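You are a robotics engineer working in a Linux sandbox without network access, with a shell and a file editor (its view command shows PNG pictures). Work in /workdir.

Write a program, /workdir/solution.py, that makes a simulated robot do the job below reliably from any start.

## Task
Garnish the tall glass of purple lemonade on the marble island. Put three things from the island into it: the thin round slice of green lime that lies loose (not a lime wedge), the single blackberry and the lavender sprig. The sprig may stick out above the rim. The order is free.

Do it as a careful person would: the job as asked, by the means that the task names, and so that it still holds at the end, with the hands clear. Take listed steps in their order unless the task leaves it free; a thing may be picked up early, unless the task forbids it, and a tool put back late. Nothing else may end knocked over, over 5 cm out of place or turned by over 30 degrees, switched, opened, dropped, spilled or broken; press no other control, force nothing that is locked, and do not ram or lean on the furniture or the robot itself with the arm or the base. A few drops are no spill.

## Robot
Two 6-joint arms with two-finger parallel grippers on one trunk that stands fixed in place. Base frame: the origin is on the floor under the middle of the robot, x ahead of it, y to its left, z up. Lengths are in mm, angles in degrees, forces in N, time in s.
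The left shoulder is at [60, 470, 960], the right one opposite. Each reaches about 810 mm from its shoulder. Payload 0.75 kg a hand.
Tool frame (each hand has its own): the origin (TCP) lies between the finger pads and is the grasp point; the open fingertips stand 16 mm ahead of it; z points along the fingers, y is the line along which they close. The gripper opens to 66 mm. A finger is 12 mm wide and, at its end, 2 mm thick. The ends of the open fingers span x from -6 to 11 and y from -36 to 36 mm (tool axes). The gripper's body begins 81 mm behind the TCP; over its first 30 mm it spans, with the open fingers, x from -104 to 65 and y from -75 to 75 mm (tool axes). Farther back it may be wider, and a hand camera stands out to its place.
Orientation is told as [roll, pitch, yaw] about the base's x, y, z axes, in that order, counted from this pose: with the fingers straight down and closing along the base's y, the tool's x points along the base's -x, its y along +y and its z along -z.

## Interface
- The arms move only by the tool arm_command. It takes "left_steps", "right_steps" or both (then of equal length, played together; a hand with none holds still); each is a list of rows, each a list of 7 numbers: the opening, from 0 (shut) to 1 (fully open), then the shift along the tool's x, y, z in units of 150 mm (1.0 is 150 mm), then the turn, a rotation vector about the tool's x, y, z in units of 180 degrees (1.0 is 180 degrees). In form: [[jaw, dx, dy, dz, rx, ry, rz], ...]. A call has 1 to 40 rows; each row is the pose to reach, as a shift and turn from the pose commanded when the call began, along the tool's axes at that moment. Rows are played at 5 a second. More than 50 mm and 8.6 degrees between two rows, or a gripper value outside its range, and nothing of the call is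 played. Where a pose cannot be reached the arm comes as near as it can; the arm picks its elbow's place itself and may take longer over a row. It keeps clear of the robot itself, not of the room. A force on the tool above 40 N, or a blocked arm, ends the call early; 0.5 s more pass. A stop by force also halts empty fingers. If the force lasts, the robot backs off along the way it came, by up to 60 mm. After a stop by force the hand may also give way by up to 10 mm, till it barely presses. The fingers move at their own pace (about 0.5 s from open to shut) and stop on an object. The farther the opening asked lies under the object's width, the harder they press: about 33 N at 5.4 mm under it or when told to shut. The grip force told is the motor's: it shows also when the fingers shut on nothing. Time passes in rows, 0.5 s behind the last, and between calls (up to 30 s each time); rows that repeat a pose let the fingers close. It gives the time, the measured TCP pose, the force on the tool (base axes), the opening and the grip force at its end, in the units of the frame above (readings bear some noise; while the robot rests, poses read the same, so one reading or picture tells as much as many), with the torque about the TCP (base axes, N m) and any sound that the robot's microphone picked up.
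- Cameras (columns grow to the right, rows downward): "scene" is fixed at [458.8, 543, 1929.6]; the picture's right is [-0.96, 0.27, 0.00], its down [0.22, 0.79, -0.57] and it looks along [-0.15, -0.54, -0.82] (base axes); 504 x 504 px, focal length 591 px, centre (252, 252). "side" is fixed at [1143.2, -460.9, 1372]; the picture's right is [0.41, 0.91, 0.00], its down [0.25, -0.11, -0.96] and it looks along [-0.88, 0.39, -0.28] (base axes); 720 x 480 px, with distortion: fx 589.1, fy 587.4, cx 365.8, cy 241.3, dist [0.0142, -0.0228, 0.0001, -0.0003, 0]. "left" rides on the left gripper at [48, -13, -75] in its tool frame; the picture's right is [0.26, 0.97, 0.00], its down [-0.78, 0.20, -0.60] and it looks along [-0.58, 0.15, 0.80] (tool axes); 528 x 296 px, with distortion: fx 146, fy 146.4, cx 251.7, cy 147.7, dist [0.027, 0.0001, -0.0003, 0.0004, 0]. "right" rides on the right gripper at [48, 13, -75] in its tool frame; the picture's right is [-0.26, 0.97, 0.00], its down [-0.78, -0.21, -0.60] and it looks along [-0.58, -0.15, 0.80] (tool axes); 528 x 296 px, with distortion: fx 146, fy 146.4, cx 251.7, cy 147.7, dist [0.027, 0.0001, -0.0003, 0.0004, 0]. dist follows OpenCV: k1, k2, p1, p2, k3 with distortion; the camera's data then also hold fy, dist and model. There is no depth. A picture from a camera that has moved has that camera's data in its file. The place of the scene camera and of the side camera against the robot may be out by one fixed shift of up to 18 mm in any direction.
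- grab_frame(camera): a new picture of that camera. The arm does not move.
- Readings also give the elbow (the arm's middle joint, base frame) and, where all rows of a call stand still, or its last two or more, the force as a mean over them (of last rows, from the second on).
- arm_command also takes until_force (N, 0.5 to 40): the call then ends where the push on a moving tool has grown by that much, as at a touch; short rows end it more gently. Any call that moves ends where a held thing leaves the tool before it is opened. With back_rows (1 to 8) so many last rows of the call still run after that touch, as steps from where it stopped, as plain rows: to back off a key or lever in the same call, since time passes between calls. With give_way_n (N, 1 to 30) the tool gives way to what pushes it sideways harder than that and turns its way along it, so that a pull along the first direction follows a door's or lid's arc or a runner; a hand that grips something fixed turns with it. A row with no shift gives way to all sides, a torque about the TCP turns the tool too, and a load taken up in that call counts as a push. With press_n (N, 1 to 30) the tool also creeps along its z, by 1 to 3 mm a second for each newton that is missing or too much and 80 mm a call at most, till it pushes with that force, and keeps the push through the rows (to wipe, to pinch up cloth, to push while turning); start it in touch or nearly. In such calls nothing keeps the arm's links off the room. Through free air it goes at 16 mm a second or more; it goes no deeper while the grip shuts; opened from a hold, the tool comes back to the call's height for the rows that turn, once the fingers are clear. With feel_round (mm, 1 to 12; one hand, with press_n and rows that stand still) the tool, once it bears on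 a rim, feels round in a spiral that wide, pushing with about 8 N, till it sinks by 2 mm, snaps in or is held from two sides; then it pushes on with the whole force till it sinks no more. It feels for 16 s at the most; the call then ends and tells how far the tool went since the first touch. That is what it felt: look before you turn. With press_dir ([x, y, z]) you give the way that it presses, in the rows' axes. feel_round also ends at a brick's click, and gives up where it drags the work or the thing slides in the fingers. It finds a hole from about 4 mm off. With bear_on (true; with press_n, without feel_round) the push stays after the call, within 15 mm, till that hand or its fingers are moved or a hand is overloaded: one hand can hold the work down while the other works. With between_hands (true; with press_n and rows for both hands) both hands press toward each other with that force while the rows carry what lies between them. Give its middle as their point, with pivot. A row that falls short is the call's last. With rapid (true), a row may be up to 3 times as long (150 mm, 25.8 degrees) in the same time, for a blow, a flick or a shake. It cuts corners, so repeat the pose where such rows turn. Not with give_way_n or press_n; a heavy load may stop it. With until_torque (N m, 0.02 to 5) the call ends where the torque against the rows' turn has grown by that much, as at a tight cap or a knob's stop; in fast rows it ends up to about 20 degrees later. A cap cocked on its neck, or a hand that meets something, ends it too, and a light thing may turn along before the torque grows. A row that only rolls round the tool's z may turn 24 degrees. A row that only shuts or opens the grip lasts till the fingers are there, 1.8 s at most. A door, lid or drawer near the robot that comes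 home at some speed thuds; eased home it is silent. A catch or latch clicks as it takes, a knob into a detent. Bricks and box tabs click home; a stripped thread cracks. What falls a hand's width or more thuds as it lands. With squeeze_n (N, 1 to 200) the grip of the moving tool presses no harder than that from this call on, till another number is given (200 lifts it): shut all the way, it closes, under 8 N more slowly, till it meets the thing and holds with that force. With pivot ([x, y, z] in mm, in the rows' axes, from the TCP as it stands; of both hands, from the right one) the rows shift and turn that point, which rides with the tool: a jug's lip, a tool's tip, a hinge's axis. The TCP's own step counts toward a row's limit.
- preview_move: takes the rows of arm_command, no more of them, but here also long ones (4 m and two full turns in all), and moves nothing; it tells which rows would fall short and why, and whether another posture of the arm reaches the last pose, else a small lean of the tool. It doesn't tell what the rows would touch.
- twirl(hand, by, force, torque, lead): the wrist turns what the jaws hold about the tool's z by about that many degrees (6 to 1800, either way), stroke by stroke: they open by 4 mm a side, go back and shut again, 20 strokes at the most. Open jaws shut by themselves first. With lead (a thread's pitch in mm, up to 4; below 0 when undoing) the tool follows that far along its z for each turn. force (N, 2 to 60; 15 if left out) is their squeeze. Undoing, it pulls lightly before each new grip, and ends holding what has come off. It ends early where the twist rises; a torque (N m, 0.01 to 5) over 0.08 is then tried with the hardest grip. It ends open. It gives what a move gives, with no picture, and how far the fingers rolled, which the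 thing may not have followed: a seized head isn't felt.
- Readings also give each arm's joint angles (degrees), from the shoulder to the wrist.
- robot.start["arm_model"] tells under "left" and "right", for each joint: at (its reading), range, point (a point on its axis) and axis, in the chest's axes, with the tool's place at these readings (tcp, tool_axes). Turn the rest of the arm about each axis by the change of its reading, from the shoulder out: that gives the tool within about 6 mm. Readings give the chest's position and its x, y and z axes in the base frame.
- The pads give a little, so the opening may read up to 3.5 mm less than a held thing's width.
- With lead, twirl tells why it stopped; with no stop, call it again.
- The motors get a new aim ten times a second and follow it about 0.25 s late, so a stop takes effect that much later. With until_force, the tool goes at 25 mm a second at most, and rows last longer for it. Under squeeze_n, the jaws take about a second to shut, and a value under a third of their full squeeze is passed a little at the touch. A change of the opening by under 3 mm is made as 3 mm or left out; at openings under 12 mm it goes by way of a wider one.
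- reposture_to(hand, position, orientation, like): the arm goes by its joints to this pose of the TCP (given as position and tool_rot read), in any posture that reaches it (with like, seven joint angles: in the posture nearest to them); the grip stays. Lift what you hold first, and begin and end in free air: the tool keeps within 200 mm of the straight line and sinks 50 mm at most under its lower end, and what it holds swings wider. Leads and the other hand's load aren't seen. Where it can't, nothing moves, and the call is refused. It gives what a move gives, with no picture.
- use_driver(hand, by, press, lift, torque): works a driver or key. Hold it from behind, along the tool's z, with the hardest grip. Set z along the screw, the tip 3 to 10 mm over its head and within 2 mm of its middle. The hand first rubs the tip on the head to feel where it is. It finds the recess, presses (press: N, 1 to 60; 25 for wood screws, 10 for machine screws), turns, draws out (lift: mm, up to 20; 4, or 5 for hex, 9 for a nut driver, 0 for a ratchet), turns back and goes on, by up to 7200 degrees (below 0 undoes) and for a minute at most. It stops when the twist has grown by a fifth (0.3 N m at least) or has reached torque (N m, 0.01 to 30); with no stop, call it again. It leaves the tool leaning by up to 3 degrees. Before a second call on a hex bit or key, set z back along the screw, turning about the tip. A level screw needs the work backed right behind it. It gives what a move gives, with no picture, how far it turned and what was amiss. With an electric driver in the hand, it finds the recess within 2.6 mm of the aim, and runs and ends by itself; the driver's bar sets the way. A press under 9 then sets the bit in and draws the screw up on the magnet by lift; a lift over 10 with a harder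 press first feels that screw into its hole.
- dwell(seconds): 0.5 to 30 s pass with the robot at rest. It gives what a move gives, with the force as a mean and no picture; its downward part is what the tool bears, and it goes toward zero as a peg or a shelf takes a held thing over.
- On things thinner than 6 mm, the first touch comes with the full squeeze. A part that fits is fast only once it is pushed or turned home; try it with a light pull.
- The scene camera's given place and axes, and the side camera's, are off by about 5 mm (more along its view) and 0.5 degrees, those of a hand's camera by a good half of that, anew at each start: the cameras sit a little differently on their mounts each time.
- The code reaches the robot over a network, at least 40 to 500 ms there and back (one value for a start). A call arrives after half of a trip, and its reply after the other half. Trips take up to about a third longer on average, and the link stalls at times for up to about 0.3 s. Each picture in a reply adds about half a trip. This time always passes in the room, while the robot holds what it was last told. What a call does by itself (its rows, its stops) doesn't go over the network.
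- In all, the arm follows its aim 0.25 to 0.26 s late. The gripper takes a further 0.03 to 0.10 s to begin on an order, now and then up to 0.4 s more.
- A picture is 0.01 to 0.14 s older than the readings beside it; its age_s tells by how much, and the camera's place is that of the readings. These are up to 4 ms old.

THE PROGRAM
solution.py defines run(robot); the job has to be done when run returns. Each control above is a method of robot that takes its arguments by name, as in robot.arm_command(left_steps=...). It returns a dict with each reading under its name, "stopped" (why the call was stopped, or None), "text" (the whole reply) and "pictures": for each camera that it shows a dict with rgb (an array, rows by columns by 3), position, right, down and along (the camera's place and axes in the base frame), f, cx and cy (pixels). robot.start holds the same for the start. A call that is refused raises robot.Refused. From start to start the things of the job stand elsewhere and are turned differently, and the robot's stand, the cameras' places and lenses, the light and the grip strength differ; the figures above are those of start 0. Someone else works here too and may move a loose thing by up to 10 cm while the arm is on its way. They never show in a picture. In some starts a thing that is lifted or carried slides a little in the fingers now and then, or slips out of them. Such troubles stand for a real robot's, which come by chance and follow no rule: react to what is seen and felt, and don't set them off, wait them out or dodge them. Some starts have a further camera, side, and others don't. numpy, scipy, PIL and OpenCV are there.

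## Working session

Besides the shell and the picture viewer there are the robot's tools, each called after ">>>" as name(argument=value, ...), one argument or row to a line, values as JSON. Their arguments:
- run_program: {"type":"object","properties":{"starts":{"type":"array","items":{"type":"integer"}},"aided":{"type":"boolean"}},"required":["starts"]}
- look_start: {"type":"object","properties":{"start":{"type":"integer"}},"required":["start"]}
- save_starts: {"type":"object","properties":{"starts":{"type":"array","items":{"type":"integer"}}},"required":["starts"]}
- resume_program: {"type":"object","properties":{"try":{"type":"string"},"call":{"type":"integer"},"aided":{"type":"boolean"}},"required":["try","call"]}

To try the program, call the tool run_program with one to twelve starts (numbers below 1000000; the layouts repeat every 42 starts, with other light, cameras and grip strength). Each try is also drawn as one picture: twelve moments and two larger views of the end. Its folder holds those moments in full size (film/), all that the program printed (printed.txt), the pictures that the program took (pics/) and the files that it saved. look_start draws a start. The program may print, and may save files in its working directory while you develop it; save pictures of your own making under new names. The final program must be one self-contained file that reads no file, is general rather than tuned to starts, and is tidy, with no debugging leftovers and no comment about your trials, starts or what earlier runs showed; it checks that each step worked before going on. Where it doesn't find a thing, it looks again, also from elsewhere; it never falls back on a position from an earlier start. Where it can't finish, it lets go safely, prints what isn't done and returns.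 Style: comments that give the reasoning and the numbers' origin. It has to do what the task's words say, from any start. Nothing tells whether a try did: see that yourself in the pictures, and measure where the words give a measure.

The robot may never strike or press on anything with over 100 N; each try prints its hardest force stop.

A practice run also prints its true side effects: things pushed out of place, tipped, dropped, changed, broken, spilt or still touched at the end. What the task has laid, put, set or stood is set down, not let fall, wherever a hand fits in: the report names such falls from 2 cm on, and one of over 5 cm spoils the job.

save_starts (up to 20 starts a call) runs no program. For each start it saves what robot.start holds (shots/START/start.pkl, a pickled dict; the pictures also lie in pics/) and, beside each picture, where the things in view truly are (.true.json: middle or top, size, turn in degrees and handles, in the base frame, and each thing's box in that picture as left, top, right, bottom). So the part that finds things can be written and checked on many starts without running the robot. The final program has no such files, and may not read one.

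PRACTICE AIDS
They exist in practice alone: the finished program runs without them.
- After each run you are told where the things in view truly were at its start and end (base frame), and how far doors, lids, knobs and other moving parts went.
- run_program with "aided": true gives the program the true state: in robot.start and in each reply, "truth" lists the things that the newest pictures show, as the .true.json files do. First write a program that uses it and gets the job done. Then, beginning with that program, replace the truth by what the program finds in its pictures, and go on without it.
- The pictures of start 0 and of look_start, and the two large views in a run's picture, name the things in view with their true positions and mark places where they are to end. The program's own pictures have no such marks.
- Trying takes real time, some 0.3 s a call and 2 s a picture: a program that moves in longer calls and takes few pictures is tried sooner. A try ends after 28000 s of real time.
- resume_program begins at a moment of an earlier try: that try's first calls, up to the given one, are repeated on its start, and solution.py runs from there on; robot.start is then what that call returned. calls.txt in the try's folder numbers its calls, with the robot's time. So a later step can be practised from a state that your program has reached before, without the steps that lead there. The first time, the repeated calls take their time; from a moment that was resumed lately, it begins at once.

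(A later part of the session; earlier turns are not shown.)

```bash
cd /workdir/src; sed -n 1,330p p4.py
```

```text
# ---------------------------------------------------------------------------------------------
# The job
# ---------------------------------------------------------------------------------------------

# Where the left hand surveys from (TCP; heading, pitch, roll); the right hand mirrors it. Between
# them the poses show all of the island's front several times, turn every joint widely, so that its
# offset shows, and keep the hand 20 mm or more above the tallest things there.
SURVEY = [((370, 400, 1170), (10, -10, -40)), ((450, 200, 1230), (10, -10, -40)),
          ((260, 300, 1140), (50, -20, -20)), ((370, 100, 1150), (50, -20, -20)),
          ((260, 100, 1200), (-10, 40, -20)), ((340, 140, 1160), (0, 20, 0)),
          ((450, 260, 1150), (-100, -20, 10)), ((290, 420, 1180), (-110, -20, 30))]
NAMES = {'berry': 'the blackberry', 'lime': 'the lime slice', 'sprig': 'the lavender sprig', 'glass': 'the glass'}
# The opening on the way down leaves 9 mm or more on each side of the thing.
OPENING = {'berry': 44., 'lime': 58., 'sprig': 36.}
# How far below the thing's point the fingertips go. For the thin slice that is onto the marble.
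GRIP_DEPTH = {'berry': 7., 'lime': 5.5, 'sprig': 8.}
# The fingertips are 11 mm wide, and their middle lies this far along the tool's x.
TIP_MIDDLE = 3.5
# A thing is given up after so many failed steps.
PATIENCE = 10


class Load:
    """A thing in a hand: the pose it was taken at, and where it is in the tool frame."""

    def __init__(self, kind, source, middle, tip=None):
        self.kind, self.source, self.middle, self.tip = kind, source, middle, tip

    @property
    def stem_base(self):
        return self.middle + [np.sign(self.tip[X]) * HEAD / 2, 0, 0]

    @property
    def shape(self):
        if self.tip is None:
            return np.array([[*self.middle, 20 if self.kind == 'lime' else 12]])
        # The leaves stand 15 mm off the stem, and its tip is not known better than that.
        return np.c_[np.linspace(self.middle, self.tip, 7), np.linspace(10, 22, 7)]


def lowest_fingertip(axes, width):
    """The height of the fingertips' lowest corner over the TCP."""
    corners = np.array([(x, y, 16) for x in (-2, 9) for y in (-width / 2 - 1, width / 2 + 1)])
    return (axes[..., Z, :] @ corners.T).min(-1)


def grip_point(kind, centre, axes, width):
    """The TCP that has the thing's centre midway between the fingertips, at the right depth."""
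    floor = centre[Z] - GRIP_DEPTH[kind]
    if centre[Z] > TABLE:
        floor = max(floor, TABLE - .5)
    height = floor - lowest_fingertip(axes, width)
    # Of a slanting fingertip only the lower corner gets well down the side of the thin slice.
    across = TIP_MIDDLE - 5.5 * axes[..., Z, X] * (kind == 'lime')
    along = (centre[Z] - height - across * axes[..., Z, X]) / axes[..., Z, Z]
    return centre - across[..., None] * axes[..., X] - along[..., None] * axes[..., Z]


def strain(q):
    """How awkward postures are, in mm of clearance: near a joint's end, or with a twisted wrist."""
    room = np.minimum(q - LOWEST, HIGHEST - q).min(-1)
    return np.maximum(15 - room, 0) + .02 * np.abs(q[..., 3]) + .01 * np.abs(q[..., 5])


class Job:
    def __init__(self, robot):
        self.world = World(robot)
        self.dice = np.random.default_rng(0)
        self.last_seen, self.tried = {}, []
        self.worker, self.released, self.failures, self.surveys = None, False, 0, 0

    # ----- Moving -----

    def travel(self, arm, goal):
        """Go to joint angles by the best of many routes: the straight one, and detours by two
        points that are mostly lifted off it."""
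        start, count = arm.q, 100
        if np.abs(goal - start).max() < .5:
            return
        clock = time.time()  #D
        # Where an end lies nearer to something than 20 mm, the route cannot do better.
        needed = min(20, *self.world.clearance(arm, np.array([start, goal]))) - 3
        for spread in (1, 2, 3):
            share = np.abs([0, 1] - .5 * self.dice.random((count, 2)) ** 2)
            p, axes, _ = forward(arm.side, start + share[..., None] * (goal - start))
            detour = self.dice.normal((0, 0, 70), (40, 40, 50), (count, 2, 3)) * self.dice.random((count, 1, 1))
            vias = inverse(arm.side, p + spread * detour, axes)
            vias = np.concatenate([[np.linspace(start, goal, 4)[1:3]], vias[reachable(vias).all(1)]])
            stops = np.concatenate([np.tile(start, (len(vias), 1, 1)), vias, np.tile(goal, (len(vias), 1, 1))], 1)
            paths = np.concatenate([np.linspace(stops[:, k], stops[:, k + 1], 14, axis=1) for k in range(3)], 1)
            gaps = self.world.clearance(arm, paths)
            p = forward(arm.side, paths)[0]
            steps = norm(np.diff(p, axis=1)) + 2 * np.abs(np.diff(paths, axis=1)).max(-1)
            # A mm of the way counts for more where it runs close to something, and where a thing that
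            # slipped would miss the island, whose edge lies 130 mm before the glass.
            risk = (np.maximum(40 - gaps, 0) / 10) ** 2
            if arm.load:
                risk += np.maximum(self.world.island[X] - 90 - p[..., X], 0) / 10
            cost = np.where(gaps.min(1) > needed, (steps * (1 + risk[:, 1:])).sum(1), np.inf)
            if np.isfinite(cost.min()):
                dbg('   route', cost.argmin(), 'gap', gaps[cost.argmin()].min().round(), 'need', round(needed), 'ok', np.isfinite(cost).sum(), 'spread', spread, round(time.time() - clock, 1))  #D
                return arm.swing(*stops[cost.argmin(), 1:])
        raise Setback(f'the {arm.side} arm has no free route')

    def settle(self, arm, p, axes, step):
        """Go straight to a pose, and again while friction leaves the TCP over 2 mm off it."""
        for _ in range(3):
            arm.line(p, axes, step)
            if norm(arm.pose[0] - p) < 2:
                break

    # ----- Looking -----

    def face(self, arm, kind, point, earlier=(), distance=140):
        """Point a hand at a place from a free side, unlike the earlier headings; gives the heading.
        The camera then sees the place just over the fingertips."""
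        pitches = (0, 10, 20, 30, 40)
        if kind == 'glass':
            # From this flat and this far, the picture holds the glass's foot and a sprig above its rim.
            point, distance, pitches = np.r_[point[:2], 1015], 195, (45, 50, 55)
        heading, pitch = combinations(np.arange(-180, 180, 10), pitches)
        axes = aim(heading, pitch)
        q = inverse(arm.side, point - distance * axes[..., Z], axes)
        heading, axes, q = (a[reachable(q)] for a in (heading, axes, q))
        if not len(q):
            raise Setback(f'the {arm.side} hand cannot look at {NAMES[kind]}')
        gap = self.world.clearance(arm, q, FULL_OPENING)
        # After a failure chance has a say, so that the same misleading view does not come up again.
        score = np.minimum(gap, 45) - 3 * strain(q) + self.dice.normal(0, min(3 * self.failures, 12), len(q))
        if earlier:
            score += np.abs((heading[:, None] - earlier + 180) % 360 - 180).min(1).clip(0, 65)
        if kind != 'glass':
            camera = point + axes @ [48, 0, -75 - distance]
            score -= 100 * (self.world.glass_gap(np.linspace(point, camera, 15)).min(0) < 15)
        k = np.where(gap > 15, score, -np.inf).argmax()
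        if gap[k] <= 15:
            raise Setback(f'the {arm.side} hand has no room to look at {NAMES[kind]}')
        self.travel(arm, q[k])
        if arm.jaw < 1:
            arm.grip(FULL_OPENING)
        return heading[k]

    def free_arm(self, point):
        """The empty hand that is nearest to a place."""
        return min((a for a in self.world.arms if not a.load), key=lambda a: norm(point - SHOULDER[a.side]))

    def spot(self, arm, track):
        """Take a picture; gives its sighting of the track, if that is a good one. If it shows the
        thing well at another place instead, the thing has been moved, and the track is dropped."""
        view = self.world.look(arm)
        good = [s for s in self.world.sightings if s.view is view and s.kind == track.kind and s.quality > .45]
        for sighting in good:
            if sighting in track.sightings:
                return sighting
        if any(s.quality > .7 and s.miss(track.point) < 130 for s in good):
            track.there = False
        return None

    def inspect(self, track, arm=None):
        """Whether the thing is really there. Glare may hide it, so up to three sides are tried.
        The sprig has to show from two, as it takes two to tell how its head lies."""
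        arm, headings, wanted = arm or self.free_arm(track.point), [], 1 + (track.kind == 'sprig')
        while track.there and len(headings) < 3:
            headings.append(self.face(arm, track.kind, track.point, headings))
            wanted -= self.spot(arm, track) is not None
            if not wanted:
                return True
        track.there = False
        return False

    def survey(self, first=False):
        for arm in self.world.arms:
            if arm.load:
                continue
            for position, angles in SURVEY:
                q = inverse('left', np.array(position, float), aim(*angles))
                if first:
                    arm.swing(q)
                    self.world.collect(self.world.picture(arm))
                elif self.world.clearance(arm, q) > 10:
                    self.travel(arm, q)
                    self.world.look(arm)
            if first:
                arm.swing(PARKED)
            else:
                self.travel(arm, PARKED)
        if first:
            self.world.calibrate()

    def search(self, kind):
        """Look for a thing where it was last known to be, and failing that all over the island."""
        if kind in self.last_seen:
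            point, headings = self.last_seen[kind], []
            arm = self.free_arm(point)
            for _ in range(3):
                headings.append(self.face(arm, kind, point, headings, distance=200))
                self.world.look(arm)
                if self.world.best(kind):
                    return
        # The survey's poses are always the same, so more than two would show nothing new.
        self.surveys += 1
        if self.surveys <= 2:
            for arm in self.world.arms:
                if not arm.load:
                    self.travel(arm, PARKED)
            self.survey()

    def locate(self, kind, arm=None):
        """The track of a thing that has just been seen from close by."""
        for _ in range(5):
            if self.world.best(kind) is None:
                self.search(kind)
            track = self.world.best(kind)
            if track is None:
                break
            if track.weight > 1:
                self.last_seen[kind] = track.point
            if self.inspect(track, arm):
                self.last_seen[kind] = track.point
                return track
        raise Setback(f'{NAMES[kind]} is not to be seen')

    def lie_of_sprig(self, track):
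        """The direction from the flower head toward the stem, and the stem's tip from the head."""
        nearest = sorted(track.sightings, key=lambda s: norm(s.view.place - track.point) / s.quality)[:5]
        # The head lies in one plane of sight for each view; where these leave it open, it lies level.
        planes = np.array([s.quality * s.view.axes @ s.plane for s in nearest] + [.15 * UP])
        axis = np.linalg.svd(planes)[2][-1]
        witnesses = [(s.view, green_lines(s.view), np.zeros(3), np.eye(3)) for s in nearest]
        # The near half of the stem decides the side: farther out, other green things come into play.
        ways = [(way, *trace_stem(witnesses, track.point + way * HEAD / 2, way)) for way in (axis, -axis)]
        way, tip, support, _ = max(ways, key=lambda w: w[2].mean())
        dbg('   lie', track.point, way * 100, tip, [((w[2] * 100).round().tolist(), (w[3] * 100).round().tolist()) for w in ways])  #D
        if support.mean() < .1:
            track.there = False
            raise Setback('the flower head has no stem')
        return way, tip - track.point

    # ----- Picking up -----

    def choose_grip(self, kind, centre, toward_stem=None):
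        """The arm and the tool axes that leave the most room round the hand, all the way down."""
        if toward_stem is None:
            heading, pitch = combinations(np.arange(-180, 180, 10), np.arange(-30, 46, 7.5))
            axes, awkward = aim(heading, pitch), .15 * np.abs(pitch - 7.5)
        else:
            # The fingers close across the head, with the stem to either side of the tool. A roll about
            # the head lifts one finger off the marble, so it is the last resort.
            side, off, pitch, roll = combinations((0, 180), (-10, 0, 10), (-20, -10, 0, 10, 20), np.arange(-28, 29, 7))
            slope = np.degrees(np.arcsin(toward_stem[Z])) * np.where(side, -1, 1)
            axes = aim(bearing(toward_stem) + side + off, pitch + slope, roll)
            awkward = .3 * np.abs(off) + .2 * np.abs(pitch) + .4 * np.abs(roll)
        # A way of gripping that has failed, perhaps for glare in the picture, is not the first choice again.
        for earlier in self.tried:
            awkward = awkward + 8 * (np.einsum('nij,ij->n', axes, earlier) > 2.9)
        approach = grip_point(kind, centre, axes, OPENING[kind]) - np.array([0, 30, 60])[:, None, None] * axes[..., Z]
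        options = []
        for arm in self.world.arms:
            q = inverse(arm.side, approach, axes)
            usable = np.nonzero(reachable(q).all(0) & (np.ptp(q, axis=0).max(-1) < 45))[0]
            if not len(usable):
                continue
            q = q[:, usable]
            room = self.world.clearance(arm, q, OPENING[kind], kind).min(0)
            firm = self.world.clearance(arm, q, OPENING[kind], kind, crockery=False).min(0)
            # With the glass over 620 mm from the shoulder the hand has to lie ever flatter to reach it.
            stretch = max(norm((self.world.glass - SHOULDER[arm.side])[:2]) - 620, 0)
            score = np.minimum(room, 25) - awkward[usable] - strain(q).max(0) - (stretch / 25) ** 2
            options += [(s, arm, axes[k], r) for s, k, r in zip(score, usable, firm) if r > 4]
        if not options:
            raise Setback(f'no hand has room to grip {NAMES[kind]}')
        score, arm, axes, room = max(options, key=lambda option: option[0])
        dbg('   grip', arm.side, 'score', round(score, 1), 'room', round(room, 1), 'z', axes[:, Z] * 100, 'x', axes[:, X] * 100)  #D
        self.tried.append(axes)
        return arm, axes

    def close(self, arm, kind):
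        """Grip gently. Each thing weighs 0.1 N or less, and a squeeze that is set by force overshoots
        at the touch by more than a berry bears. So the fruit are held by the opening, at about 2 N
        for each mm that it lies under their width. The opening changes by 3 mm or more at a time."""
        if kind == 'berry':
            # It is 21 to 24 mm wide, as it happens to lie.
            for width in np.arange(22.5, 17, -.7):
                arm.grip(width + 3.5)
                arm.grip(width)
                if arm.force > 1.3:
                    break
        elif kind == 'lime':
            for width in (43, 39.7, 36.4):
                arm.grip(width)
        else:
            # The flower head is tougher, and so uneven that the fingers have to follow it. They would
            # stall on the marble at so light a squeeze, so the arm eases up while they stay too wide.
            arm.grip(20)
            arm.relax()
            height, last = arm.pose[0][Z], np.inf
            for _ in range(16):
                arm.grip(0, squeeze=4)
                if last - arm.width < .4:
                    if arm.width < 16 or arm.pose[0][Z] > height + 3:
                        break
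                    arm.nudge(2.5 * UP)
                last = arm.width
        if not arm.holds or (kind == 'sprig' and not 5 < arm.width < 16):
            raise Setback(f'the fingers have not got hold of {NAMES[kind]}')

    def pick(self, kind):
        world = self.world
        track = self.locate(kind)
        toward_stem, to_tip = self.lie_of_sprig(track) if kind == 'sprig' else (None, None)
        # The flower head is thickest toward its base.
        offset = 6 * toward_stem if kind == 'sprig' else 0
        centre = track.point
        arm, axes = self.choose_grip(kind, centre + offset, toward_stem)
        self.worker, width = arm, OPENING[kind]
        self.travel(world.other(arm), PARKED)
        arm.grip(width)
        self.travel(arm, inverse(arm.side, grip_point(kind, centre + offset, axes, width) - 60 * axes[:, Z], axes))
        # The last picture is taken from so near that what is left of the arm's errors does not matter.
        seen = False
        for back in (22, 8):
            sighting = self.spot(arm, track)
            if not track.there:
                raise Setback(f'{NAMES[kind]} has been moved')
            if sighting:
                centre, seen = sighting.at_height(track.point[Z]), True
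            self.show(arm, kind, f'seen {centre} track {track.point}')  #D
            if seen or back > 10:
```

```bash
cd /workdir/src; sed -n 331,601p p4.py
```

```text
                arm.line(grip_point(kind, centre + offset, axes, width) - back * axes[:, Z], axes, 10)
        if not seen:
            raise Setback(f'{NAMES[kind]} does not show between the fingers')
        self.settle(arm, grip_point(kind, centre + offset, axes, width), axes, 3)
        if abs(axes[Z, Y]) > .1:
            # With the hand rolled, the upper finger only gets low enough once the two are closer.
            arm.grip(20)
            self.settle(arm, grip_point(kind, centre + offset, axes, 20), axes, 3)
        self.show(arm, kind, 'down')  #D
        world.forget(kind)
        self.close(arm, kind)
        self.show(arm, kind, 'shut')  #D
        p, axes = arm.pose
        middle = (centre - p) @ axes * [1, 0, 1]
        arm.load = Load(kind, (p, axes), middle, None if to_tip is None else middle + to_tip @ axes)

    # ----- Putting into the glass -----

    def check_grip(self, arm):
        if not arm.holds:
            raise Setback(f'{NAMES[arm.load.kind]} has slipped out')

    def withdraw(self, arm):
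        """Back off along the fingers from the marble, or straight up out of the glass."""
        p, axes = arm.pose
        if p[Z] < TABLE + 50:
            arm.line(p - 60 * axes[:, Z], step=8)
        elif self.world.glass_gap(p) < 45 and p[Z] < RIM + 25 and axes[Z, Z] < -.4:
            arm.line(p + (RIM + 45 - p[Z]) * UP, step=8)

    def check_glass(self, watcher, track):
        if not self.spot(watcher, track):
            raise Setback('the glass does not show where it stood')

    def release_pose(self, arm):
        """The pose that has the thing over the lemonade's middle, with the fingertips just inside the
        rim, and the opening that lets it go. The hand is as upright as the arm's reach allows."""
        width = arm.width + 8
        off, pitch, depth = combinations(np.arange(-30, 31, 10), np.arange(10, 76, 5), (10, 7, 4, 1, -2, -5))
        axes = aim(bearing(self.world.glass - SHOULDER[arm.side]) + off, pitch)
        # It is the fingers that are centred, as they come nearer to the wall than the thing does.
        p = self.world.glass - axes @ [TIP_MIDDLE, 0, 12]
        p[:, Z] = RIM - depth - lowest_fingertip(axes, width)
        q = inverse(arm.side, np.array([p, p + 45 * UP]), axes)
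        usable = np.nonzero(reachable(q).all(0))[0]
        if not len(usable):
            raise Setback('the glass is out of reach')
        room = self.world.clearance(arm, q[0, usable], width, loaded=False)
        score = 3 * np.minimum(room, 6) + (depth - .1 * pitch)[usable] - strain(q[:, usable]).max(0)
        k = np.where(room > 3, score, -np.inf).argmax()
        dbg('   release pitch', pitch[usable[k]], 'off', off[usable[k]], 'depth', depth[usable[k]], 'room', room[k].round(1))  #D
        if room[k] <= 3:
            raise Setback('the fingers have no room in the glass')
        return p[usable[k]], axes[usable[k]], width

    def lower_fruit(self, arm, watcher, glass):
        p, axes, _ = self.release_pose(arm)
        self.travel(arm, inverse(arm.side, p + 45 * UP, axes))
        self.check_glass(watcher, glass)
        p, axes, width = self.release_pose(arm)
        self.settle(arm, p + 20 * UP, axes, 8)
        self.check_grip(arm)
        self.check_glass(watcher, glass)
        arm.line(p, axes, 4)
        self.show(arm, arm.load.kind, 'release')  #D
        self.let_go(arm, width)
        self.withdraw(arm)

    def let_go(self, arm, width):
        self.check_grip(arm)
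        arm.grip(width)
        arm.wait()
        arm.load, self.released = None, True

    def insertion(self, arm):
        """The tool axes that stand the stem upright over the glass, the TCP at which its tip is level
        with the rim, the way down, and how deep to go. At 112 mm the tip is just over the fruit at the
        bottom. The stem leans, or stops short of that, only where reach or room ask for it."""
        load, glass = arm.load, self.world.glass
        off, lean, depth = combinations(np.arange(-50, 51, 5), np.arange(-12, 17, 4), (112, 100, 88))
        radial = bearing(glass - SHOULDER[arm.side])
        down = aim(radial, lean)[..., Z]
        axes = frame(down, turn(Z, radial + off)[..., X]) @ frame(load.tip - load.stem_base, UP).T
        # A leaning stem enters on the near side, so that its tip stays off the far wall.
        p = np.r_[glass[:2], RIM] - 35 * down * [1, 1, 0] - axes @ load.tip
        q = inverse(arm.side, p + np.linspace(-50, depth, 4)[..., None] * down, axes)
        usable = np.nonzero(reachable(q).all(0) & (np.abs(np.diff(q, axis=0)).max((0, 2)) < 45))[0]
        if not len(usable):
            raise Setback('the sprig cannot be stood over the glass')
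        q = q[:, usable]
        room = self.world.clearance(arm, q, OPENING['sprig'], loaded=False).min(0)
        score = np.minimum(room, 20) + (depth - np.abs(lean))[usable] / 2 - strain(q).max(0) - norm(q[0] - arm.q) / 20
        k = np.where(room > 8, score, -np.inf).argmax()
        dbg('   insertion lean', lean[usable[k]], 'off', off[usable[k]], 'depth', depth[usable[k]], 'room', room[k].round(1), q[0, k], q[-1, k])  #D
        if room[k] <= 8:
            raise Setback('the hand has no room beside the glass')
        return (each[usable[k]] for each in (p, axes, down, depth))

    def measure_sprig(self, arm, watcher, glass):
        """Find the stem's tip in the hand: the head rolls and slides in so light a grip, and the
        hand's own camera sees only the top of the stem. The watcher looks from two sides. Each time
        the sprig is moved 40 mm across its picture, so that what is greener than before is sprig."""
        witnesses, headings = [], []
        home = arm.pose[0] + 20 * unit(SHOULDER[arm.side] - arm.pose[0]) * [1, 1, 0]
        for _ in range(2):
            headings.append(self.face(watcher, 'glass', glass.point, headings))
            first, (p, axes) = self.world.look(watcher), arm.pose
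            across = turn(Z, headings[-1])[:, Y]
            arm.line(p + np.copysign(40, (home - p) @ across) * across, step=14)
            second = self.world.picture(watcher)
            witnesses += [(first, new_green(first, second), p, axes), (second, new_green(second, first), *arm.pose)]
        self.check_grip(arm)
        for view, *_ in witnesses:
            view.correct()
        load = arm.load
        tip, _, support = trace_stem(witnesses, load.stem_base, load.tip - load.stem_base)
        dbg('   tip', load.tip, '->', tip, (support * 100).round(), headings)  #D
        if min(support[:2].max(), support[2:].max()) < .15:
            raise Setback('the stem does not show from both sides')
        load.tip = tip

    def lower_sprig(self, arm, watcher, glass):
        p, axes, down, _ = self.insertion(arm)
        self.travel(arm, inverse(arm.side, p - 50 * down, axes))
        self.measure_sprig(arm, watcher, glass)
        self.show(arm, 'sprig', 'measured')  #D
        p, axes, down, depth = self.insertion(arm)
        self.travel(arm, inverse(arm.side, p - 50 * down, axes))
        self.settle(arm, p - 15 * down, axes, 10)
        self.check_glass(watcher, glass)
        self.show(arm, 'sprig', 'entry')  #D
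        for stage in (30, depth):
            arm.line(p + stage * down, axes, 6)
            self.show(arm, 'sprig', f'in {stage}')  #D
            self.world.picture(watcher)  #D
        self.let_go(arm, OPENING['sprig'])
        arm.line(arm.pose[0] - 90 * axes[:, Z], step=10)
        self.world.sprig_in_glass = True

    def deliver(self, arm):
        watcher = self.world.other(arm)
        self.withdraw(arm)
        self.check_grip(arm)
        self.show(arm, arm.load.kind, 'lifted')  #D
        glass = self.locate('glass', watcher)
        (self.lower_sprig if arm.load.kind == 'sprig' else self.lower_fruit)(arm, watcher, glass)

    # ----- Checking -----

    def shows_in_glass(self, view, kind):
        """Whether the slice floats on the lemonade, or the flower head stands over the rim (the sprig
        is 55 mm longer than the glass is deep). Either covers over 100 pixels when in full view."""
        _, purple, blue, green, _ = tints(view.colour())
        if kind == 'lime':
            colour, radius, heights = green > .1, 30, (SURFACE - 15, SURFACE + 5)
        else:
            colour, radius, heights = (blue > .1) & (blue > purple), 60, (RIM + 15, RIM + 70)
        ring = np.r_[self.world.glass[:2], 0] + radius * turn(Z, np.arange(0, 360, 30))[..., X]
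        region = np.zeros_like(view.free)
        outline = view.pixels(np.concatenate([ring + z * UP for z in heights]))
        cv2.fillConvexPoly(region, cv2.convexHull(outline.astype(np.int32)), 1)
        dbg('   shows', kind, (colour & (region * view.free > 0)).sum())  #D
        return (colour & (region * view.free > 0)).sum() >= 20

    def is_in_glass(self, kind):
        """Look at the glass and round it from both sides. The berry sinks out of sight in the dark
        lemonade, so it counts as in if it was let go over the mouth and does not lie on the marble."""
        shows = kind == 'berry'
        for arm in (self.world.other(self.worker), self.worker):
            self.face(arm, 'glass', self.world.glass)
            shows |= self.shows_in_glass(self.world.look(arm), kind)
        while (stray := self.world.best(kind)) is not None:
            if self.inspect(stray):
                return False
        return shows

    def recover(self):
        """After a failed step: see whether the hand still holds its thing, and get it clear."""
        arm = self.worker
        if arm is None:
            return
        if arm.load:
            # So light a grip is near the reading's noise, so it gets three chances to show.
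            for _ in range(3):
                arm.wait()
                if arm.holds:
                    return
            # It has fallen, either into the glass or onto the marble under the hand.
            p = arm.pose[0]
            self.released = norm((p - self.world.glass)[:2]) < 45
            self.last_seen[arm.load.kind] = np.r_[p[:2], TABLE + 10]
            arm.load = None
        if arm.pose[0][Z] < TABLE + 50:
            arm.grip(max(arm.width + 10, 30))
        self.withdraw(arm)

    def put_back(self, arm):
        p, axes = arm.load.source
        self.withdraw(arm)
        self.travel(arm, inverse(arm.side, p - 60 * axes[:, Z], axes))
        arm.line(p + 2 * UP, axes, 5)
        arm.grip(OPENING[arm.load.kind])
        arm.load = None
        self.withdraw(arm)

    def garnish(self, kind):
        """Put one thing into the glass; gives whether that worked."""
        self.worker, self.released, self.failures, self.surveys, self.tried = None, False, 0, 0, []
        troubled, fruitless = False, 0
        while self.failures < PATIENCE:
            try:
                if troubled:
                    self.recover()
                    troubled = False
                    # If a thing will not go in with one grip, it may with another.
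                    fruitless = fruitless + 1 if self.worker and self.worker.load else 0
                    if fruitless > 2:
                        self.put_back(self.worker)
                        fruitless = 0
                if self.released:
                    if self.is_in_glass(kind):
                        return True
                    self.released = self.world.sprig_in_glass = False
                    raise Setback(f'{NAMES[kind]} is not in the glass')
                if self.worker is None or not self.worker.load:
                    self.pick(kind)
                self.deliver(self.worker)
            except (Setback, self.world.robot.Refused) as trouble:
                print(f'Trying again: {trouble}.')
                dbg('SETBACK', trouble)  #D
                troubled = True
                self.failures += 1
        return False

    def show(self, arm, kind, tag):  #D
        T = truth(arm.reply)  #D
        if NAME[kind] in T:  #D
            p, axes = arm.pose; t = T[NAME[kind]]; c = np.array(t['centre'], float); g = np.array(T[NAME['glass']]['centre'])  #D
            dbg('  >', kind, tag, 'tcp', p, 'true', c, t.get('yaw'), t.get('tilt'), 'in hand', (c - p) @ axes, 'to glass', (c - g)[:2], 'glass err', (self.world.glass - g)[:2])  #D


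def attempt(step, *arguments, robot):
    """Run a step that the job can do without; a failure is only reported."""
    try:
        step(*arguments)
    except (Setback, robot.Refused) as trouble:
        print(f'Could not {step.__name__.replace("_", " ")}: {trouble}.')


def run(robot):
    try: run_(robot)  #D
    finally: pickle.dump(LOG, open('log.pkl', 'wb'))  #D
def run_(robot):  #D
    job, missing = Job(robot), []
    LOG.append(dict(r=robot.start))  #D
    attempt(job.survey, True, robot=robot)
    dbg('CAL', job.world.rms, [a.errors for a in job.world.arms], [(t.kind, round(t.weight, 1), t.point) for t in job.world.tracks])  #D
    dbg('TRUE', [(k, truth(robot.start)[n]['centre']) for k, n in NAME.items() if n in truth(robot.start)])  #D
    # The berry goes first, so that it cannot come to lie on the slice, and the sprig last, as it
    # stands in the way of the fingers.
    for kind in ('berry', 'lime', 'sprig'):
        dbg('=====', kind)  #D
        if not job.garnish(kind):
            missing.append(NAMES[kind])
            attempt(job.recover, robot=robot)
            if job.worker and job.worker.load:
                attempt(job.put_back, job.worker, robot=robot)
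    for arm in job.world.arms:
        attempt(job.travel, arm, PARKED, robot=robot)
    dbg('END', [(k, t['centre'], t.get('tilt')) for k, t in truth(arm.reply).items() if k in NAME.values()], [a.errors for a in job.world.arms], arm.reply['t'])  #D
    print('Not in the glass: ' + ', '.join(missing) + '.' if missing else 'All three things are in the glass.')
```

```bash
cd /workdir/runs; grep -nE "=====|SETBACK|STOP|  > |grip [a-z]" 023_start0/dbg.txt | cut -c1-260; cat 023_start0/printed.txt
```

```text
37:===== berry
41:   grip left score 23.7 room 72.1 z [ 24.3  -8.9 -96.6] x [-90.8  33.  -25.9]
48:  > berry seen [470.5 249.1 925.4] track [470.7 248.5 925.4] tcp [458.3 253.7 985.3] true [472. 249. 927.] -45.0 0 in hand [-0.   0.1 60.1] to glass [ 26. 271.] glass err [-0.4  0. ]
51:  > berry seen [471.2 249.3 925.4] track [470.6 248.7 925.4] tcp [465.6 251.5 957. ] true [472. 249. 927.] -45.0 0 in hand [ 1.2 -0.2 30.7] to glass [ 26. 271.] glass err [-0.4  0.3]
54:  > berry down tcp [471.  249.1 934.6] true [472. 249. 927.] -45.0 0 in hand [0.9 0.2 7.6] to glass [ 26. 271.] glass err [-0.4  0.3]
67:  > berry shut tcp [470.8 250.7 931.1] true [474. 251. 927.] -44.0 0 in hand [-1.8  1.3  4.6] to glass [ 28. 273.] glass err [-0.4  0.3]
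69:  > berry lifted tcp [456.9 254.3 985.6] true [459. 254. 981.] -44.0 0 in hand [-0.9  0.4  5. ] to glass [ 13. 276.] glass err [-0.4  0.3]
83:  > berry release tcp [ 443.6  -17.5 1082.3] true [ 445.  -22. 1081.] -75.0 26 in hand [-2.6 -1.7  3.8] to glass [-1.  0.] glass err [0.2 0.7]
93:===== lime
97:   grip left score 17.6 room 30.3 z [ -0.  -50.  -86.6] x [ -0.  -86.6  50. ]
104:  > lime seen [438.9  64.1 919.9] track [438.9  64.1 919.9] tcp [440.2 100.4 981.4] true [439.  64. 919.] 21.0 0 in hand [ 0.5  1.6 72.3] to glass [-7. 86.] glass err [0. 1.]
107:  > lime seen [438.7  64.3 919.9] track [438.8  64.2 919.9] tcp [437.5  80.2 948.3] true [439.  64. 919.] 21.0 0 in hand [-0.5 -1.6 33.5] to glass [-7. 86.] glass err [-0.  1.]
110:  > lime down tcp [439.9  70.9 930. ] true [439.  64. 919.] 21.0 0 in hand [ 0.6  0.9 13. ] to glass [-7. 86.] glass err [-0.  1.]
113:STOP stopped in row 3 (left hand): the held thing left the tool; the commanded pose is now the measured one [440.8  70.  928.7] 36.4 0.0 [-8.6, 7.0, -2.4] 157.5
115:SETBACK the fingers have not got hold of the lime slice
125:   grip left score 17.5 room 27.0 z [ 17.1 -47.  -86.6] x [ 29.6 -81.4  50. ]
130:  > lime seen [439.7  64.  920. ] track [439.7  64.  920. ] tcp [429.6  95.8 997.1] true [440.  64. 919.] 22.0 0 in hand [-13.4   2.3  83.9] to glass [-6. 86.] glass err [-0.2  0.9]
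133:  > lime seen [439.4  64.  920. ] track [439.6  64.  920. ] tcp [436.2  78.6 956.3] true [440.  64. 919.] 22.0 0 in hand [-6.4  1.7 39.7] to glass [-6. 86.] glass err [-0.2  0.9]
137:  > lime down tcp [436.8  69.5 928.1] true [440.  64. 919.] 22.0 0 in hand [ 0.9 -1.2 11. ] to glass [-6. 86.] glass err [-0.2  0.9]
141:SETBACK the fingers have not got hold of the lime slice
151:   grip left score 13.8 room 21.3 z [ 12.3 -69.6 -70.7] x [-12.3  69.6 -70.7]
156:  > lime seen [438.2  66.  920.1] track [438.2  66.  920.1] tcp [431.5 110.1 974.1] true [439.  63. 919.] 22.0 0 in hand [ 5.3 -0.9 72.7] to glass [-7. 85.] glass err [-0.  1.]
159:  > lime seen [438.2  66.  920.1] track [438.2  66.  920.1] tcp [437.8  83.2 950. ] true [439.  63. 919.] 22.0 0 in hand [ 7.9 -2.6 36. ] to glass [-7. 85.] glass err [-0.  1.]
160:SETBACK the lime slice does not show between the fingers
166:   grip left score 9.6 room 30.5 z [ -0.  -50.  -86.6] x [ -0.  -86.6  50. ]
171:  > lime seen [438.7  63.4 920.1] track [438.5  63.8 920.1] tcp [438.2  99.9 980.2] true [439.  63. 919.] 22.0 0 in hand [ 1.  -1.  71.5] to glass [-7. 85.] glass err [-0.1  1.1]
174:  > lime seen [438.5  63.7 920.1] track [438.5  63.8 920.1] tcp [440.2  81.9 948.9] true [439.  63. 919.] 22.0 0 in hand [ 1.4  1.4 35.4] to glass [-7. 85.] glass err [-0.1  1. ]
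177:  > lime down tcp [438.9  70.  929.8] true [439.  63. 919.] 22.0 0 in hand [ 0.7 -0.1 12.9] to glass [-7. 85.] glass err [-0.1  1. ]
181:SETBACK the fingers have not got hold of the lime slice
191:   grip left score 9.5 room 27.8 z [ 17.1 -47.  -86.6] x [ 29.6 -81.4  50. ]
196:  > lime seen [437.8  63.6 919.8] track [437.9  63.9 919.8] tcp [425.5  99.  981.5] true [438.  63. 919.] 21.0 0 in hand [ 2.   0.7 73.2] to glass [-8. 85.] glass err [-0.5  1.1]
199:  > lime seen [437.3  63.6 919.8] track [437.7  63.8 919.8] tcp [432.   80.1 948.7] true [438.  63. 919.] 21.0 0 in hand [ 1.   0.2 34.8] to glass [-8. 85.] glass err [-0.5  1. ]
202:  > lime down tcp [436.1  69.6 930.1] true [438.  63. 919.] 21.0 0 in hand [ 0.4  0.4 13.1] to glass [-8. 85.] glass err [-0.5  1. ]
206:  > lime shut tcp [436.1  67.5 930.4] true [437.  63. 919.] 22.0 0 in hand [-1.8  0.7 12.1] to glass [-9. 85.] glass err [-0.5  1. ]
208:SETBACK the lime slice has slipped out
273:SETBACK the lime slice is not to be seen
339:SETBACK the lime slice is not to be seen
349:SETBACK no hand has room to grip the lime slice
353:SETBACK no hand has room to grip the lime slice
357:SETBACK no hand has room to grip the lime slice
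358:===== sprig
366:   grip right score 24.0 room 57.0 z [  7.7  17.3 -98.2] x [-39.7 -89.8 -18.9]
373:  > sprig seen [ 327.3 -459.1  895.3] track [ 327.8 -455.4  895.3] tcp [ 324.9 -459.5  972.6] true [ 354. -389.  898.] -113.0 33 in hand [-61.4   1.8  87.2] to glass [ -92. -367.] glass err [0.2 1.3]
376:  > sprig seen [ 328.7 -455.5  896.4] track [ 327.9 -455.5  896.4] tcp [ 328.9 -455.   928.2] true [ 354. -389.  898.] -113.0 33 in hand [-63.6   3.4  42.9] to glass [ -92. -367.] glass err [0.2 1.3]
380:STOP stopped in row 3 (right hand): the force on the tool passed its limit at 47 N (the readings are from after the stop); the commanded pose is now the measured one [ 331.  -448.4  911.7] 35.0 0.1 [-5.4, 1.1, 3.8] 539.2
381:SETBACK the right arm stopped (stopped in row 3 (right hand): the force on the tool passed its limit at 47 N (the readings are from after the stop); the commanded pose is now the measured one)
431:   grip right score 23.6 room 32.0 z [ 13.9  33.9 -93.1] x [35.4 86.1 36.6]
438:  > sprig seen [ 325.8 -454.9  902.3] track [ 326.2 -455.5  902.3] tcp [ 319.4 -477.   968.9] true [ 354. -389.  898.] -113.0 33 in hand [ 61.2  -1.  101.1] to glass [ -92. -367.] glass err [-0.   1.2]
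441:  > sprig seen [ 325.7 -454.4  902.4] track [ 326.1 -455.3  902.4] tcp [ 323.7 -464.1  933.8] true [ 354. -389.  898.] -113.0 33 in hand [62.1 -0.9 63.2] to glass [ -92. -367.] glass err [0.  1.2]
444:  > sprig down tcp [ 326.  -455.7  912.4] true [ 354. -389.  898.] -113.0 33 in hand [61.9  1.1 40.1] to glass [ -92. -367.] glass err [0.  1.2]
448:  > sprig shut tcp [ 326.1 -454.   911.6] true [ 356. -390.  898.] -114.0 29 in hand [60.4  4.  38.7] to glass [ -90. -368.] glass err [0.  1.2]
450:  > sprig lifted tcp [ 318.9 -472.4  966.6] true [ 349. -408.  954.] -115.0 30 in hand [60.9  3.7 38.6] to glass [ -97. -386.] glass err [0.  1.2]
466:  > sprig measured tcp [ 449.9  -56.5 1277.3] true [ 461.  -54. 1206.] -119.0 90 in hand [61.1  0.6 38.4] to glass [ 15. -32.] glass err [-0.   1.3]
474:  > sprig entry tcp [ 447.8  -20.2 1260.1] true [ 462.  -15. 1190.] -131.0 92 in hand [60.4  0.4 38.7] to glass [16.  7.] glass err [-0.1  1.4]
476:  > sprig in 30 tcp [ 446.1  -19.8 1214.8] true [ 459.  -14. 1144.] -116.0 91 in hand [61.1  0.1 38.5] to glass [13.  8.] glass err [-0.1  1.4]
478:  > sprig in 112.0 tcp [ 448.2  -22.3 1135.7] true [ 462.  -16. 1065.] -116.0 92 in hand [60.7  0.3 39.3] to glass [16.  6.] glass err [-0.1  1.4]
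Trying again: the fingers have not got hold of the lime slice.
Trying again: the fingers have not got hold of the lime slice.
Trying again: the lime slice does not show between the fingers.
Trying again: the fingers have not got hold of the lime slice.
Trying again: the lime slice has slipped out.
Trying again: the lime slice is not to be seen.
Trying again: the lime slice is not to be seen.
Trying again: no hand has room to grip the lime slice.
Trying again: no hand has room to grip the lime slice.
Trying again: no hand has room to grip the lime slice.
Trying again: the right arm stopped (stopped in row 3 (right hand): the force on the tool passed its limit at 47 N (the readings are from after the stop); the commanded pose is now the measured one).
Not in the glass: the lime slice.
```

```bash
cd /workdir/runs; grep -nE "=====|SETBACK|STOP|  > |grip " 023_start22/dbg.txt | cut -c1-260 | head -120
```

```text
37:===== berry
41:   grip right score 3.1 room 10.3 z [ 69.6  12.3 -70.7] x [-69.6 -12.3 -70.7]
44:   grip 44.0 -> 44.0 0.1 [ 255.4 -476.9 1177.6]
48:  > berry seen [456.9  52.8 925.7] track [454.5  50.8 925.8] tcp [407.6  44.5 973.3] true [461.  50. 927.] -5.0 0 in hand [-5.6 -3.4 70.5] to glass [-35.  72.] glass err [-6.5  0.1]
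51:  > berry seen [456.9  52.8 925.7] track [454.5  50.8 925.8] tcp [435.1  49.2 947.4] true [461.  50. 927.] -5.0 0 in hand [-4.1 -3.8 32.5] to glass [-35.  72.] glass err [-6.4  0.1]
52:SETBACK the blackberry does not show between the fingers
53:   grip 54.0 -> 54.1 0.0 [436.   50.3 948.9]
58:   grip left score 1.8 room 10.8 z [-17.1 -47.  -86.6] x [-29.6 -81.4  50. ]
61:   grip 44.0 -> 44.0 0.0 [ 472.2  139.5 1030.2]
65:  > berry seen [453.9  51.1 925.8] track [453.9  51.2 925.8] tcp [467.   87.5 984.5] true [461.  50. 927.] -5.0 0 in hand [ 3.9 -7.2 68.4] to glass [-35.  72.] glass err [-6.7  0.6]
68:  > berry seen [454.   51.3 925.8] track [453.8  51.2 925.8] tcp [460.3  69.  950.9] true [461.  50. 927.] -5.0 0 in hand [ 3.3 -7.4 29.4] to glass [-35.  72.] glass err [-6.8  0.7]
71:  > berry down tcp [457.1  58.9 932.4] true [461.  50. 927.] -5.0 0 in hand [ 3.4 -6.7  8.2] to glass [-35.  72.] glass err [-6.8  0.7]
72:   grip 26.0 -> 26.2 0.5 [456.4  58.9 929.6]
73:   grip 22.5 -> 23.5 1.5 [456.9  59.1 929.4]
74:  > berry shut tcp [456.9  59.1 929.4] true [461.  50. 927.] -5.0 0 in hand [ 5.  -7.   5.6] to glass [-35.  72.] glass err [-6.8  0.7]
76:SETBACK the blackberry has slipped out
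79:   grip 66.0 -> 66.0 0.1 [ 340.7   61.5 1068.4]
84:   grip left score 2.7 room 11.8 z [-24.2 -66.4 -70.7] x [ 24.2  66.4 -70.7]
87:   grip 44.0 -> 44.0 0.0 [ 464.6  121.2 1041.5]
91:  > berry seen [452.2  48.2 925.8] track [452.8  51.  925.8] tcp [470.3  95.7 977.7] true [460.  50. 927.] -4.0 0 in hand [ 2.7  5.8 68.7] to glass [-36.  72.] glass err [-7.2  0.6]
94:  > berry seen [452.2  48.2 925.8] track [452.8  51.  925.8] tcp [458.8  67.9 953.8] true [460.  50. 927.] -4.0 0 in hand [ 7.3  7.1 30.6] to glass [-36.  72.] glass err [-7.2  0.6]
99:  > berry down tcp [455.   54.2 935.3] true [460.  50. 927.] -4.0 0 in hand [4.3 6.1 7.4] to glass [-36.  72.] glass err [-7.2  0.6]
100:   grip 26.0 -> 26.0 0.1 [454.6  54.8 935.2]
101:   grip 22.5 -> 23.0 0.1 [454.   55.3 936. ]
102:   grip 25.3 -> 26.0 0.0 [454.   55.3 936. ]
103:   grip 21.8 -> 21.9 0.1 [455.   54.9 935.9]
104:   grip 24.6 -> 25.0 0.1 [454.7  54.9 936.6]
105:   grip 21.1 -> 21.1 0.6 [454.3  55.  936.6]
106:   grip 23.9 -> 24.0 0.1 [454.8  55.  937.9]
107:   grip 20.4 -> 20.2 0.8 [454.5  55.2 937.3]
108:   grip 23.2 -> 23.3 0.0 [454.3  54.8 937.8]
109:   grip 19.7 -> 19.6 1.1 [454.3  54.8 937.2]
110:   grip 22.5 -> 22.6 0.0 [454.4  54.8 938.2]
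111:   grip 19.0 -> 19.2 1.8 [454.4  55.1 938. ]
112:  > berry shut tcp [454.4  55.1 938. ] true [459.  51. 927.] -2.0 0 in hand [6.2 5.7 9.3] to glass [-37.  73.] glass err [-7.2  0.6]
114:  > berry lifted tcp [470.1  96.2 974.9] true [475.  92. 964.] -2.0 0 in hand [6.  6.1 9.4] to glass [-21. 114.] glass err [-7.2  0.6]
117:   grip 66.0 -> 66.0 0.0 [ 370.1  -87.6 1150.3]
121:STOP stopped in row 16 (left hand): the held thing left the tool; the commanded pose is now the measured one [ 488.9    7.5 1127.9] 19.2 1.9 [-2.4, 3.2, -1.5] 224.4
122:SETBACK the left arm stopped (stopped in row 16 (left hand): the held thing left the tool; the commanded pose is now the measured one)
123:  > berry lifted tcp [ 488.7    7.7 1127.6] true [ 495.    6. 1116.] 57.0 4 in hand [ 3.9  3.8 12.2] to glass [-1. 28.] glass err [-7.1  0.7]
137:  > berry release tcp [ 484.5  -15.5 1094.6] true [ 492.  -17. 1082.] 61.0 4 in hand [ 4.8  4.6 13.1] to glass [-4.  5.] glass err [-7.1  0.5]
138:   grip 27.2 -> 27.2 0.1 [ 483.7  -15.9 1091.6]
146:   grip 66.0 -> 66.0 0.1 [ 396.5   86.7 1164.1]
149:===== lime
153:   grip left score 17.8 room 26.0 z [ 52.7 -30.4 -79.3] x [-68.7  39.7 -60.9]
156:   grip 58.0 -> 58.0 0.1 [ 388.5   48.3 1059.1]
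160:  > lime seen [405.9  32.3 920.4] track [404.5  31.7 920.4] tcp [371.9  48.6 982. ] true [411.  31. 919.] -168.0 0 in hand [ 4.8  4.  75.9] to glass [-85.  53.] glass err [-7.5  0.2]
163:  > lime seen [405.4  32.  920.4] track [404.4  31.7 920.4] tcp [393.9  36.3 952.3] true [411.  31. 919.] -168.0 0 in hand [ 6.6  4.1 37. ] to glass [-85.  53.] glass err [-7.6  0.1]
166:  > lime down tcp [405.1  31.2 933.9] true [411.  31. 919.] -168.0 0 in hand [ 5.   2.9 15. ] to glass [-85.  53.] glass err [-7.6  0.1]
167:   grip 43 -> 43.0 0.1 [406.1  30.5 935.9]
168:   grip 39.7 -> 40.0 0.1 [406.7  30.6 935.7]
169:STOP stopped in row 3 (left hand): the held thing left the tool; the commanded pose is now the measured one [407.   30.6 936. ] 36.6 0.1 [0.6, -0.6, 0.6] 279.5
170:   grip 36.4 -> 36.6 0.0 [407.2  30.6 936.1]
171:SETBACK the fingers have not got hold of the lime slice
172:   grip 46.6 -> 46.6 0.1 [408.3  30.9 936.4]
176:   grip 66.0 -> 65.6 0.0 [ 358.8   84.5 1114.5]
181:   grip right score 17.7 room 30.6 z [ 50.    0.  -86.6] x [86.6  0.  50. ]
184:   grip 58.0 -> 58.0 0.0 [ 255.2 -472.9 1176.3]
188:  > lime seen [405.1  30.5 920. ] track [405.   30.6 920. ] tcp [366.5  29.2 978.9] true [411.  31. 919.] -168.0 0 in hand [ 9.  -1.9 74.1] to glass [-85.  53.] glass err [-7.9 -0.1]
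191:  > lime seen [405.1  30.5 920. ] track [405.   30.5 920. ] tcp [382.5  33.2 946.3] true [411.  31. 919.] -168.0 0 in hand [11.2  2.3 37.8] to glass [-85.  53.] glass err [-7.9 -0.1]
195:  > lime down tcp [398.1  31.2 930.2] true [411.  31. 919.] -168.0 0 in hand [ 5.6  0.2 16.2] to glass [-85.  53.] glass err [-7.9 -0.1]
196:   grip 43 -> 44.0 3.3 [398.2  30.9 930.2]
197:   grip 39.7 -> 40.8 2.6 [397.5  30.8 929.9]
198:   grip 36.4 -> 37.1 0.8 [397.7  32.2 930.5]
199:  > lime shut tcp [397.7  32.2 930.5] true [411.  32. 919.] -168.0 0 in hand [ 5.9  0.4 16.6] to glass [-85.  54.] glass err [-7.9 -0.1]
201:SETBACK the lime slice has slipped out
208:   grip left score 17.2 room 29.0 z [ 36.  -13.1 -92.4] x [ 86.8 -31.6  38.3]
211:   grip 58.0 -> 57.6 0.0 [ 436.9  118.3 1025.4]
215:  > lime seen [404.7  32.5 919.9] track [404.7  32.6 919.9] tcp [376.2  39.9 977.5] true [411.  32. 919.] -168.0 0 in hand [11.  -4.3 67.5] to glass [-85.  54.] glass err [-7.9 -0.1]
218:  > lime seen [404.9  32.5 919.9] track [404.8  32.5 919.9] tcp [387.8  34.3 951.8] true [411.  32. 919.] -168.0 0 in hand [ 7.9 -6.3 39. ] to glass [-85.  54.] glass err [-7.9 -0.1]
221:  > lime down tcp [400.8  33.4 931. ] true [411.  32. 919.] -168.0 0 in hand [ 4.7 -2.2 15. ] to glass [-85.  54.] glass err [-7.9 -0.1]
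222:   grip 43 -> 42.7 0.1 [401.1  32.5 930.3]
223:   grip 39.7 -> 39.6 0.1 [400.8  33.4 930.5]
224:   grip 36.4 -> 36.6 0.1 [401.3  32.5 930.8]
225:SETBACK the fingers have not got hold of the lime slice
226:   grip 46.6 -> 46.6 0.1 [401.   33.1 930.6]
230:   grip 66.0 -> 65.6 0.0 [ 380.9   98.3 1111.1]
235:   grip left score 15.9 room 30.6 z [ 17.1 -47.  -86.6] x [ 29.6 -81.4  50. ]
238:   grip 58.0 -> 57.6 0.1 [ 406.6   77.9 1054.3]
242:  > lime seen [404.7  31.1 920. ] track [404.7  31.3 920. ] tcp [391.9  65.3 982.3] true [411.  31. 919.] -168.0 0 in hand [ 1.5 -6.4 74.2] to glass [-85.  53.] glass err [-7.9 -0.1]
245:  > lime seen [404.4  31.4 920. ] track [404.6  31.3 920. ] tcp [398.9  49.3 947.4] true [411.  31. 919.] -168.0 0 in hand [ 4.5 -5.1 35.2] to glass [-85.  53.] glass err [-7.8 -0.1]
248:  > lime down tcp [401.8  37.6 929.2] true [411.  31. 919.] -168.0 0 in hand [ 3.  -6.3 13.5] to glass [-85.  53.] glass err [-7.8 -0.1]
249:   grip 43 -> 42.7 0.0 [401.5  36.  930.4]
250:   grip 39.7 -> 39.6 0.1 [401.6  35.2 929.9]
251:   grip 36.4 -> 36.7 0.6 [402.4  35.  930.6]
252:  > lime shut tcp [402.4  35.  930.6] true [409.  31. 919.] -169.0 0 in hand [-0.7 -4.8 13. ] to glass [-87.  53.] glass err [-7.8 -0.1]
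254:SETBACK the lime slice has slipped out
257:   grip 66.0 -> 65.6 0.1 [ 342.   152.4 1102.4]
321:SETBACK the lime slice is not to be seen
387:SETBACK the lime slice is not to be seen
397:SETBACK the lime slice is not to be seen
407:SETBACK the lime slice is not to be seen
417:SETBACK the lime slice is not to be seen
427:SETBACK the lime slice is not to be seen
428:===== sprig
431:   grip 66.0 -> 65.6 0.0 [ 511.  -153.6 1057.6]
437:   grip right score 14.5 room 33.8 z [ 46.5  40.2 -78.9] x [-59.7 -51.6 -61.4]
440:   grip 36.0 -> 35.7 0.1 [ 531.4 -171.4 1057.3]
444:  > sprig seen [ 551.7 -131.8  927.5] track [ 551.7 -131.8  927.5] tcp [ 515.7 -159.8  967.4] true [ 523. -200.  927.] 65.0 160 in hand [ 40.5 -35.4  20.2] to glass [  27. -178.] glass err [-7.5 -0.2]
447:  > sprig seen [ 551.7 -131.8  927.5] track [ 551.7 -131.8  927.5] tcp [ 533.9 -143.7  953.8] true [ 523. -200.  927.] 65.0 160 in hand [ 52.  -35.3  -7.1] to glass [  27. -178.] glass err [-7.5 -0.2]
448:SETBACK the lavender sprig does not show between the fingers
449:   grip 45.7 -> 45.7 0.0 [ 534.4 -142.9  954.2]
453:   grip 66.0 -> 65.6 0.1 [ 472.7 -177.1 1032.1]
459:   grip right score 7.5 room 10.6 z [ 26.1  15.6 -95.3] x [-81.7 -49.  -30.4]
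462:   grip 36.0 -> 35.7 0.1 [ 545.9 -178.6 1051.7]
466:  > sprig seen [ 553.  -131.   927.6] track [ 551.7 -131.9  927.6] tcp [ 531.6 -145.5  985.1] true [ 523. -200.  927.] 65.0 160 in hand [ 50.9 -42.1  45.4] to glass [  27. -178.] glass err [-7.5 -0.3]
469:  > sprig seen [ 554.9 -129.4  927.7] track [ 551.9 -131.7  927.7] tcp [ 543.1 -135.3  957.9] true [ 523. -200.  927.] 65.0 160 in hand [ 57.5 -45.2  13.8] to glass [  27. -178.] glass err [-7.4 -0.1]
472:  > sprig down tcp [ 549.6 -131.9  935.1] true [ 523. -200.  927.] 65.0 160 in hand [ 57.8 -44.5  -9.4] to glass [  27. -178.] glass err [-7.4 -0.1]
473:   grip 20 -> 19.7 0.0 [ 549.5 -130.8  934.8]
474:   grip 0 -> 10.9 2.9 [ 551.  -130.1  934.8]
475:   grip 0 -> 10.7 3.1 [ 550.4 -129.2  934.8]
476:  > sprig shut tcp [ 550.4 -129.2  934.8] true [ 508. -190.  926.] 54.0 156 in hand [ 67.1 -30.1 -12.6] to glass [  12. -168.] glass err [-7.4 -0.1]
478:  > sprig lifted tcp [ 536.8 -139.   989.1] true [ 494. -200.  980.] 54.0 156 in hand [ 67.6 -30.1 -12.3] to glass [  -2. -178.] glass err [-7.4 -0.1]
494:SETBACK the stem does not show from both sides
495:  > sprig lifted tcp [ 464.2  -17.4 1288.3] true [ 461.    7. 1212.] -73.0 80 in hand [ 72.  -34.1  -8.2] to glass [-35.  29.] glass err [-7.4  0. ]
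511:  > sprig measured tcp [ 460.9  -11.6 1295.4] true [ 461.   15. 1219.] -82.0 79 in hand [ 72.6 -34.7  -8.1] to glass [-35.  37.] glass err [-7.5  0.2]
517:  > sprig entry tcp [ 494.7  -34.9 1259.9] true [ 507.  -25. 1180.] 172.0 93 in hand [ 73.4 -34.5  -7.5] to glass [11. -3.] glass err [-7.5  0.3]
519:  > sprig in 30 tcp [ 495.6  -35.4 1212. ] true [ 507.  -26. 1133.] 169.0 94 in hand [ 72.7 -33.6  -7.5] to glass [11. -4.] glass err [-7.5  0.3]
521:  > sprig in 112.0 tcp [ 496.4  -35.7 1131. ] true [ 508.  -27. 1052.] 169.0 93 in hand [ 72.4 -33.8  -7.9] to glass [12. -5.] glass err [-7.5  0.3]
522:   grip 36.0 -> 35.7 0.1 [ 495.6  -35.7 1130.3]
```

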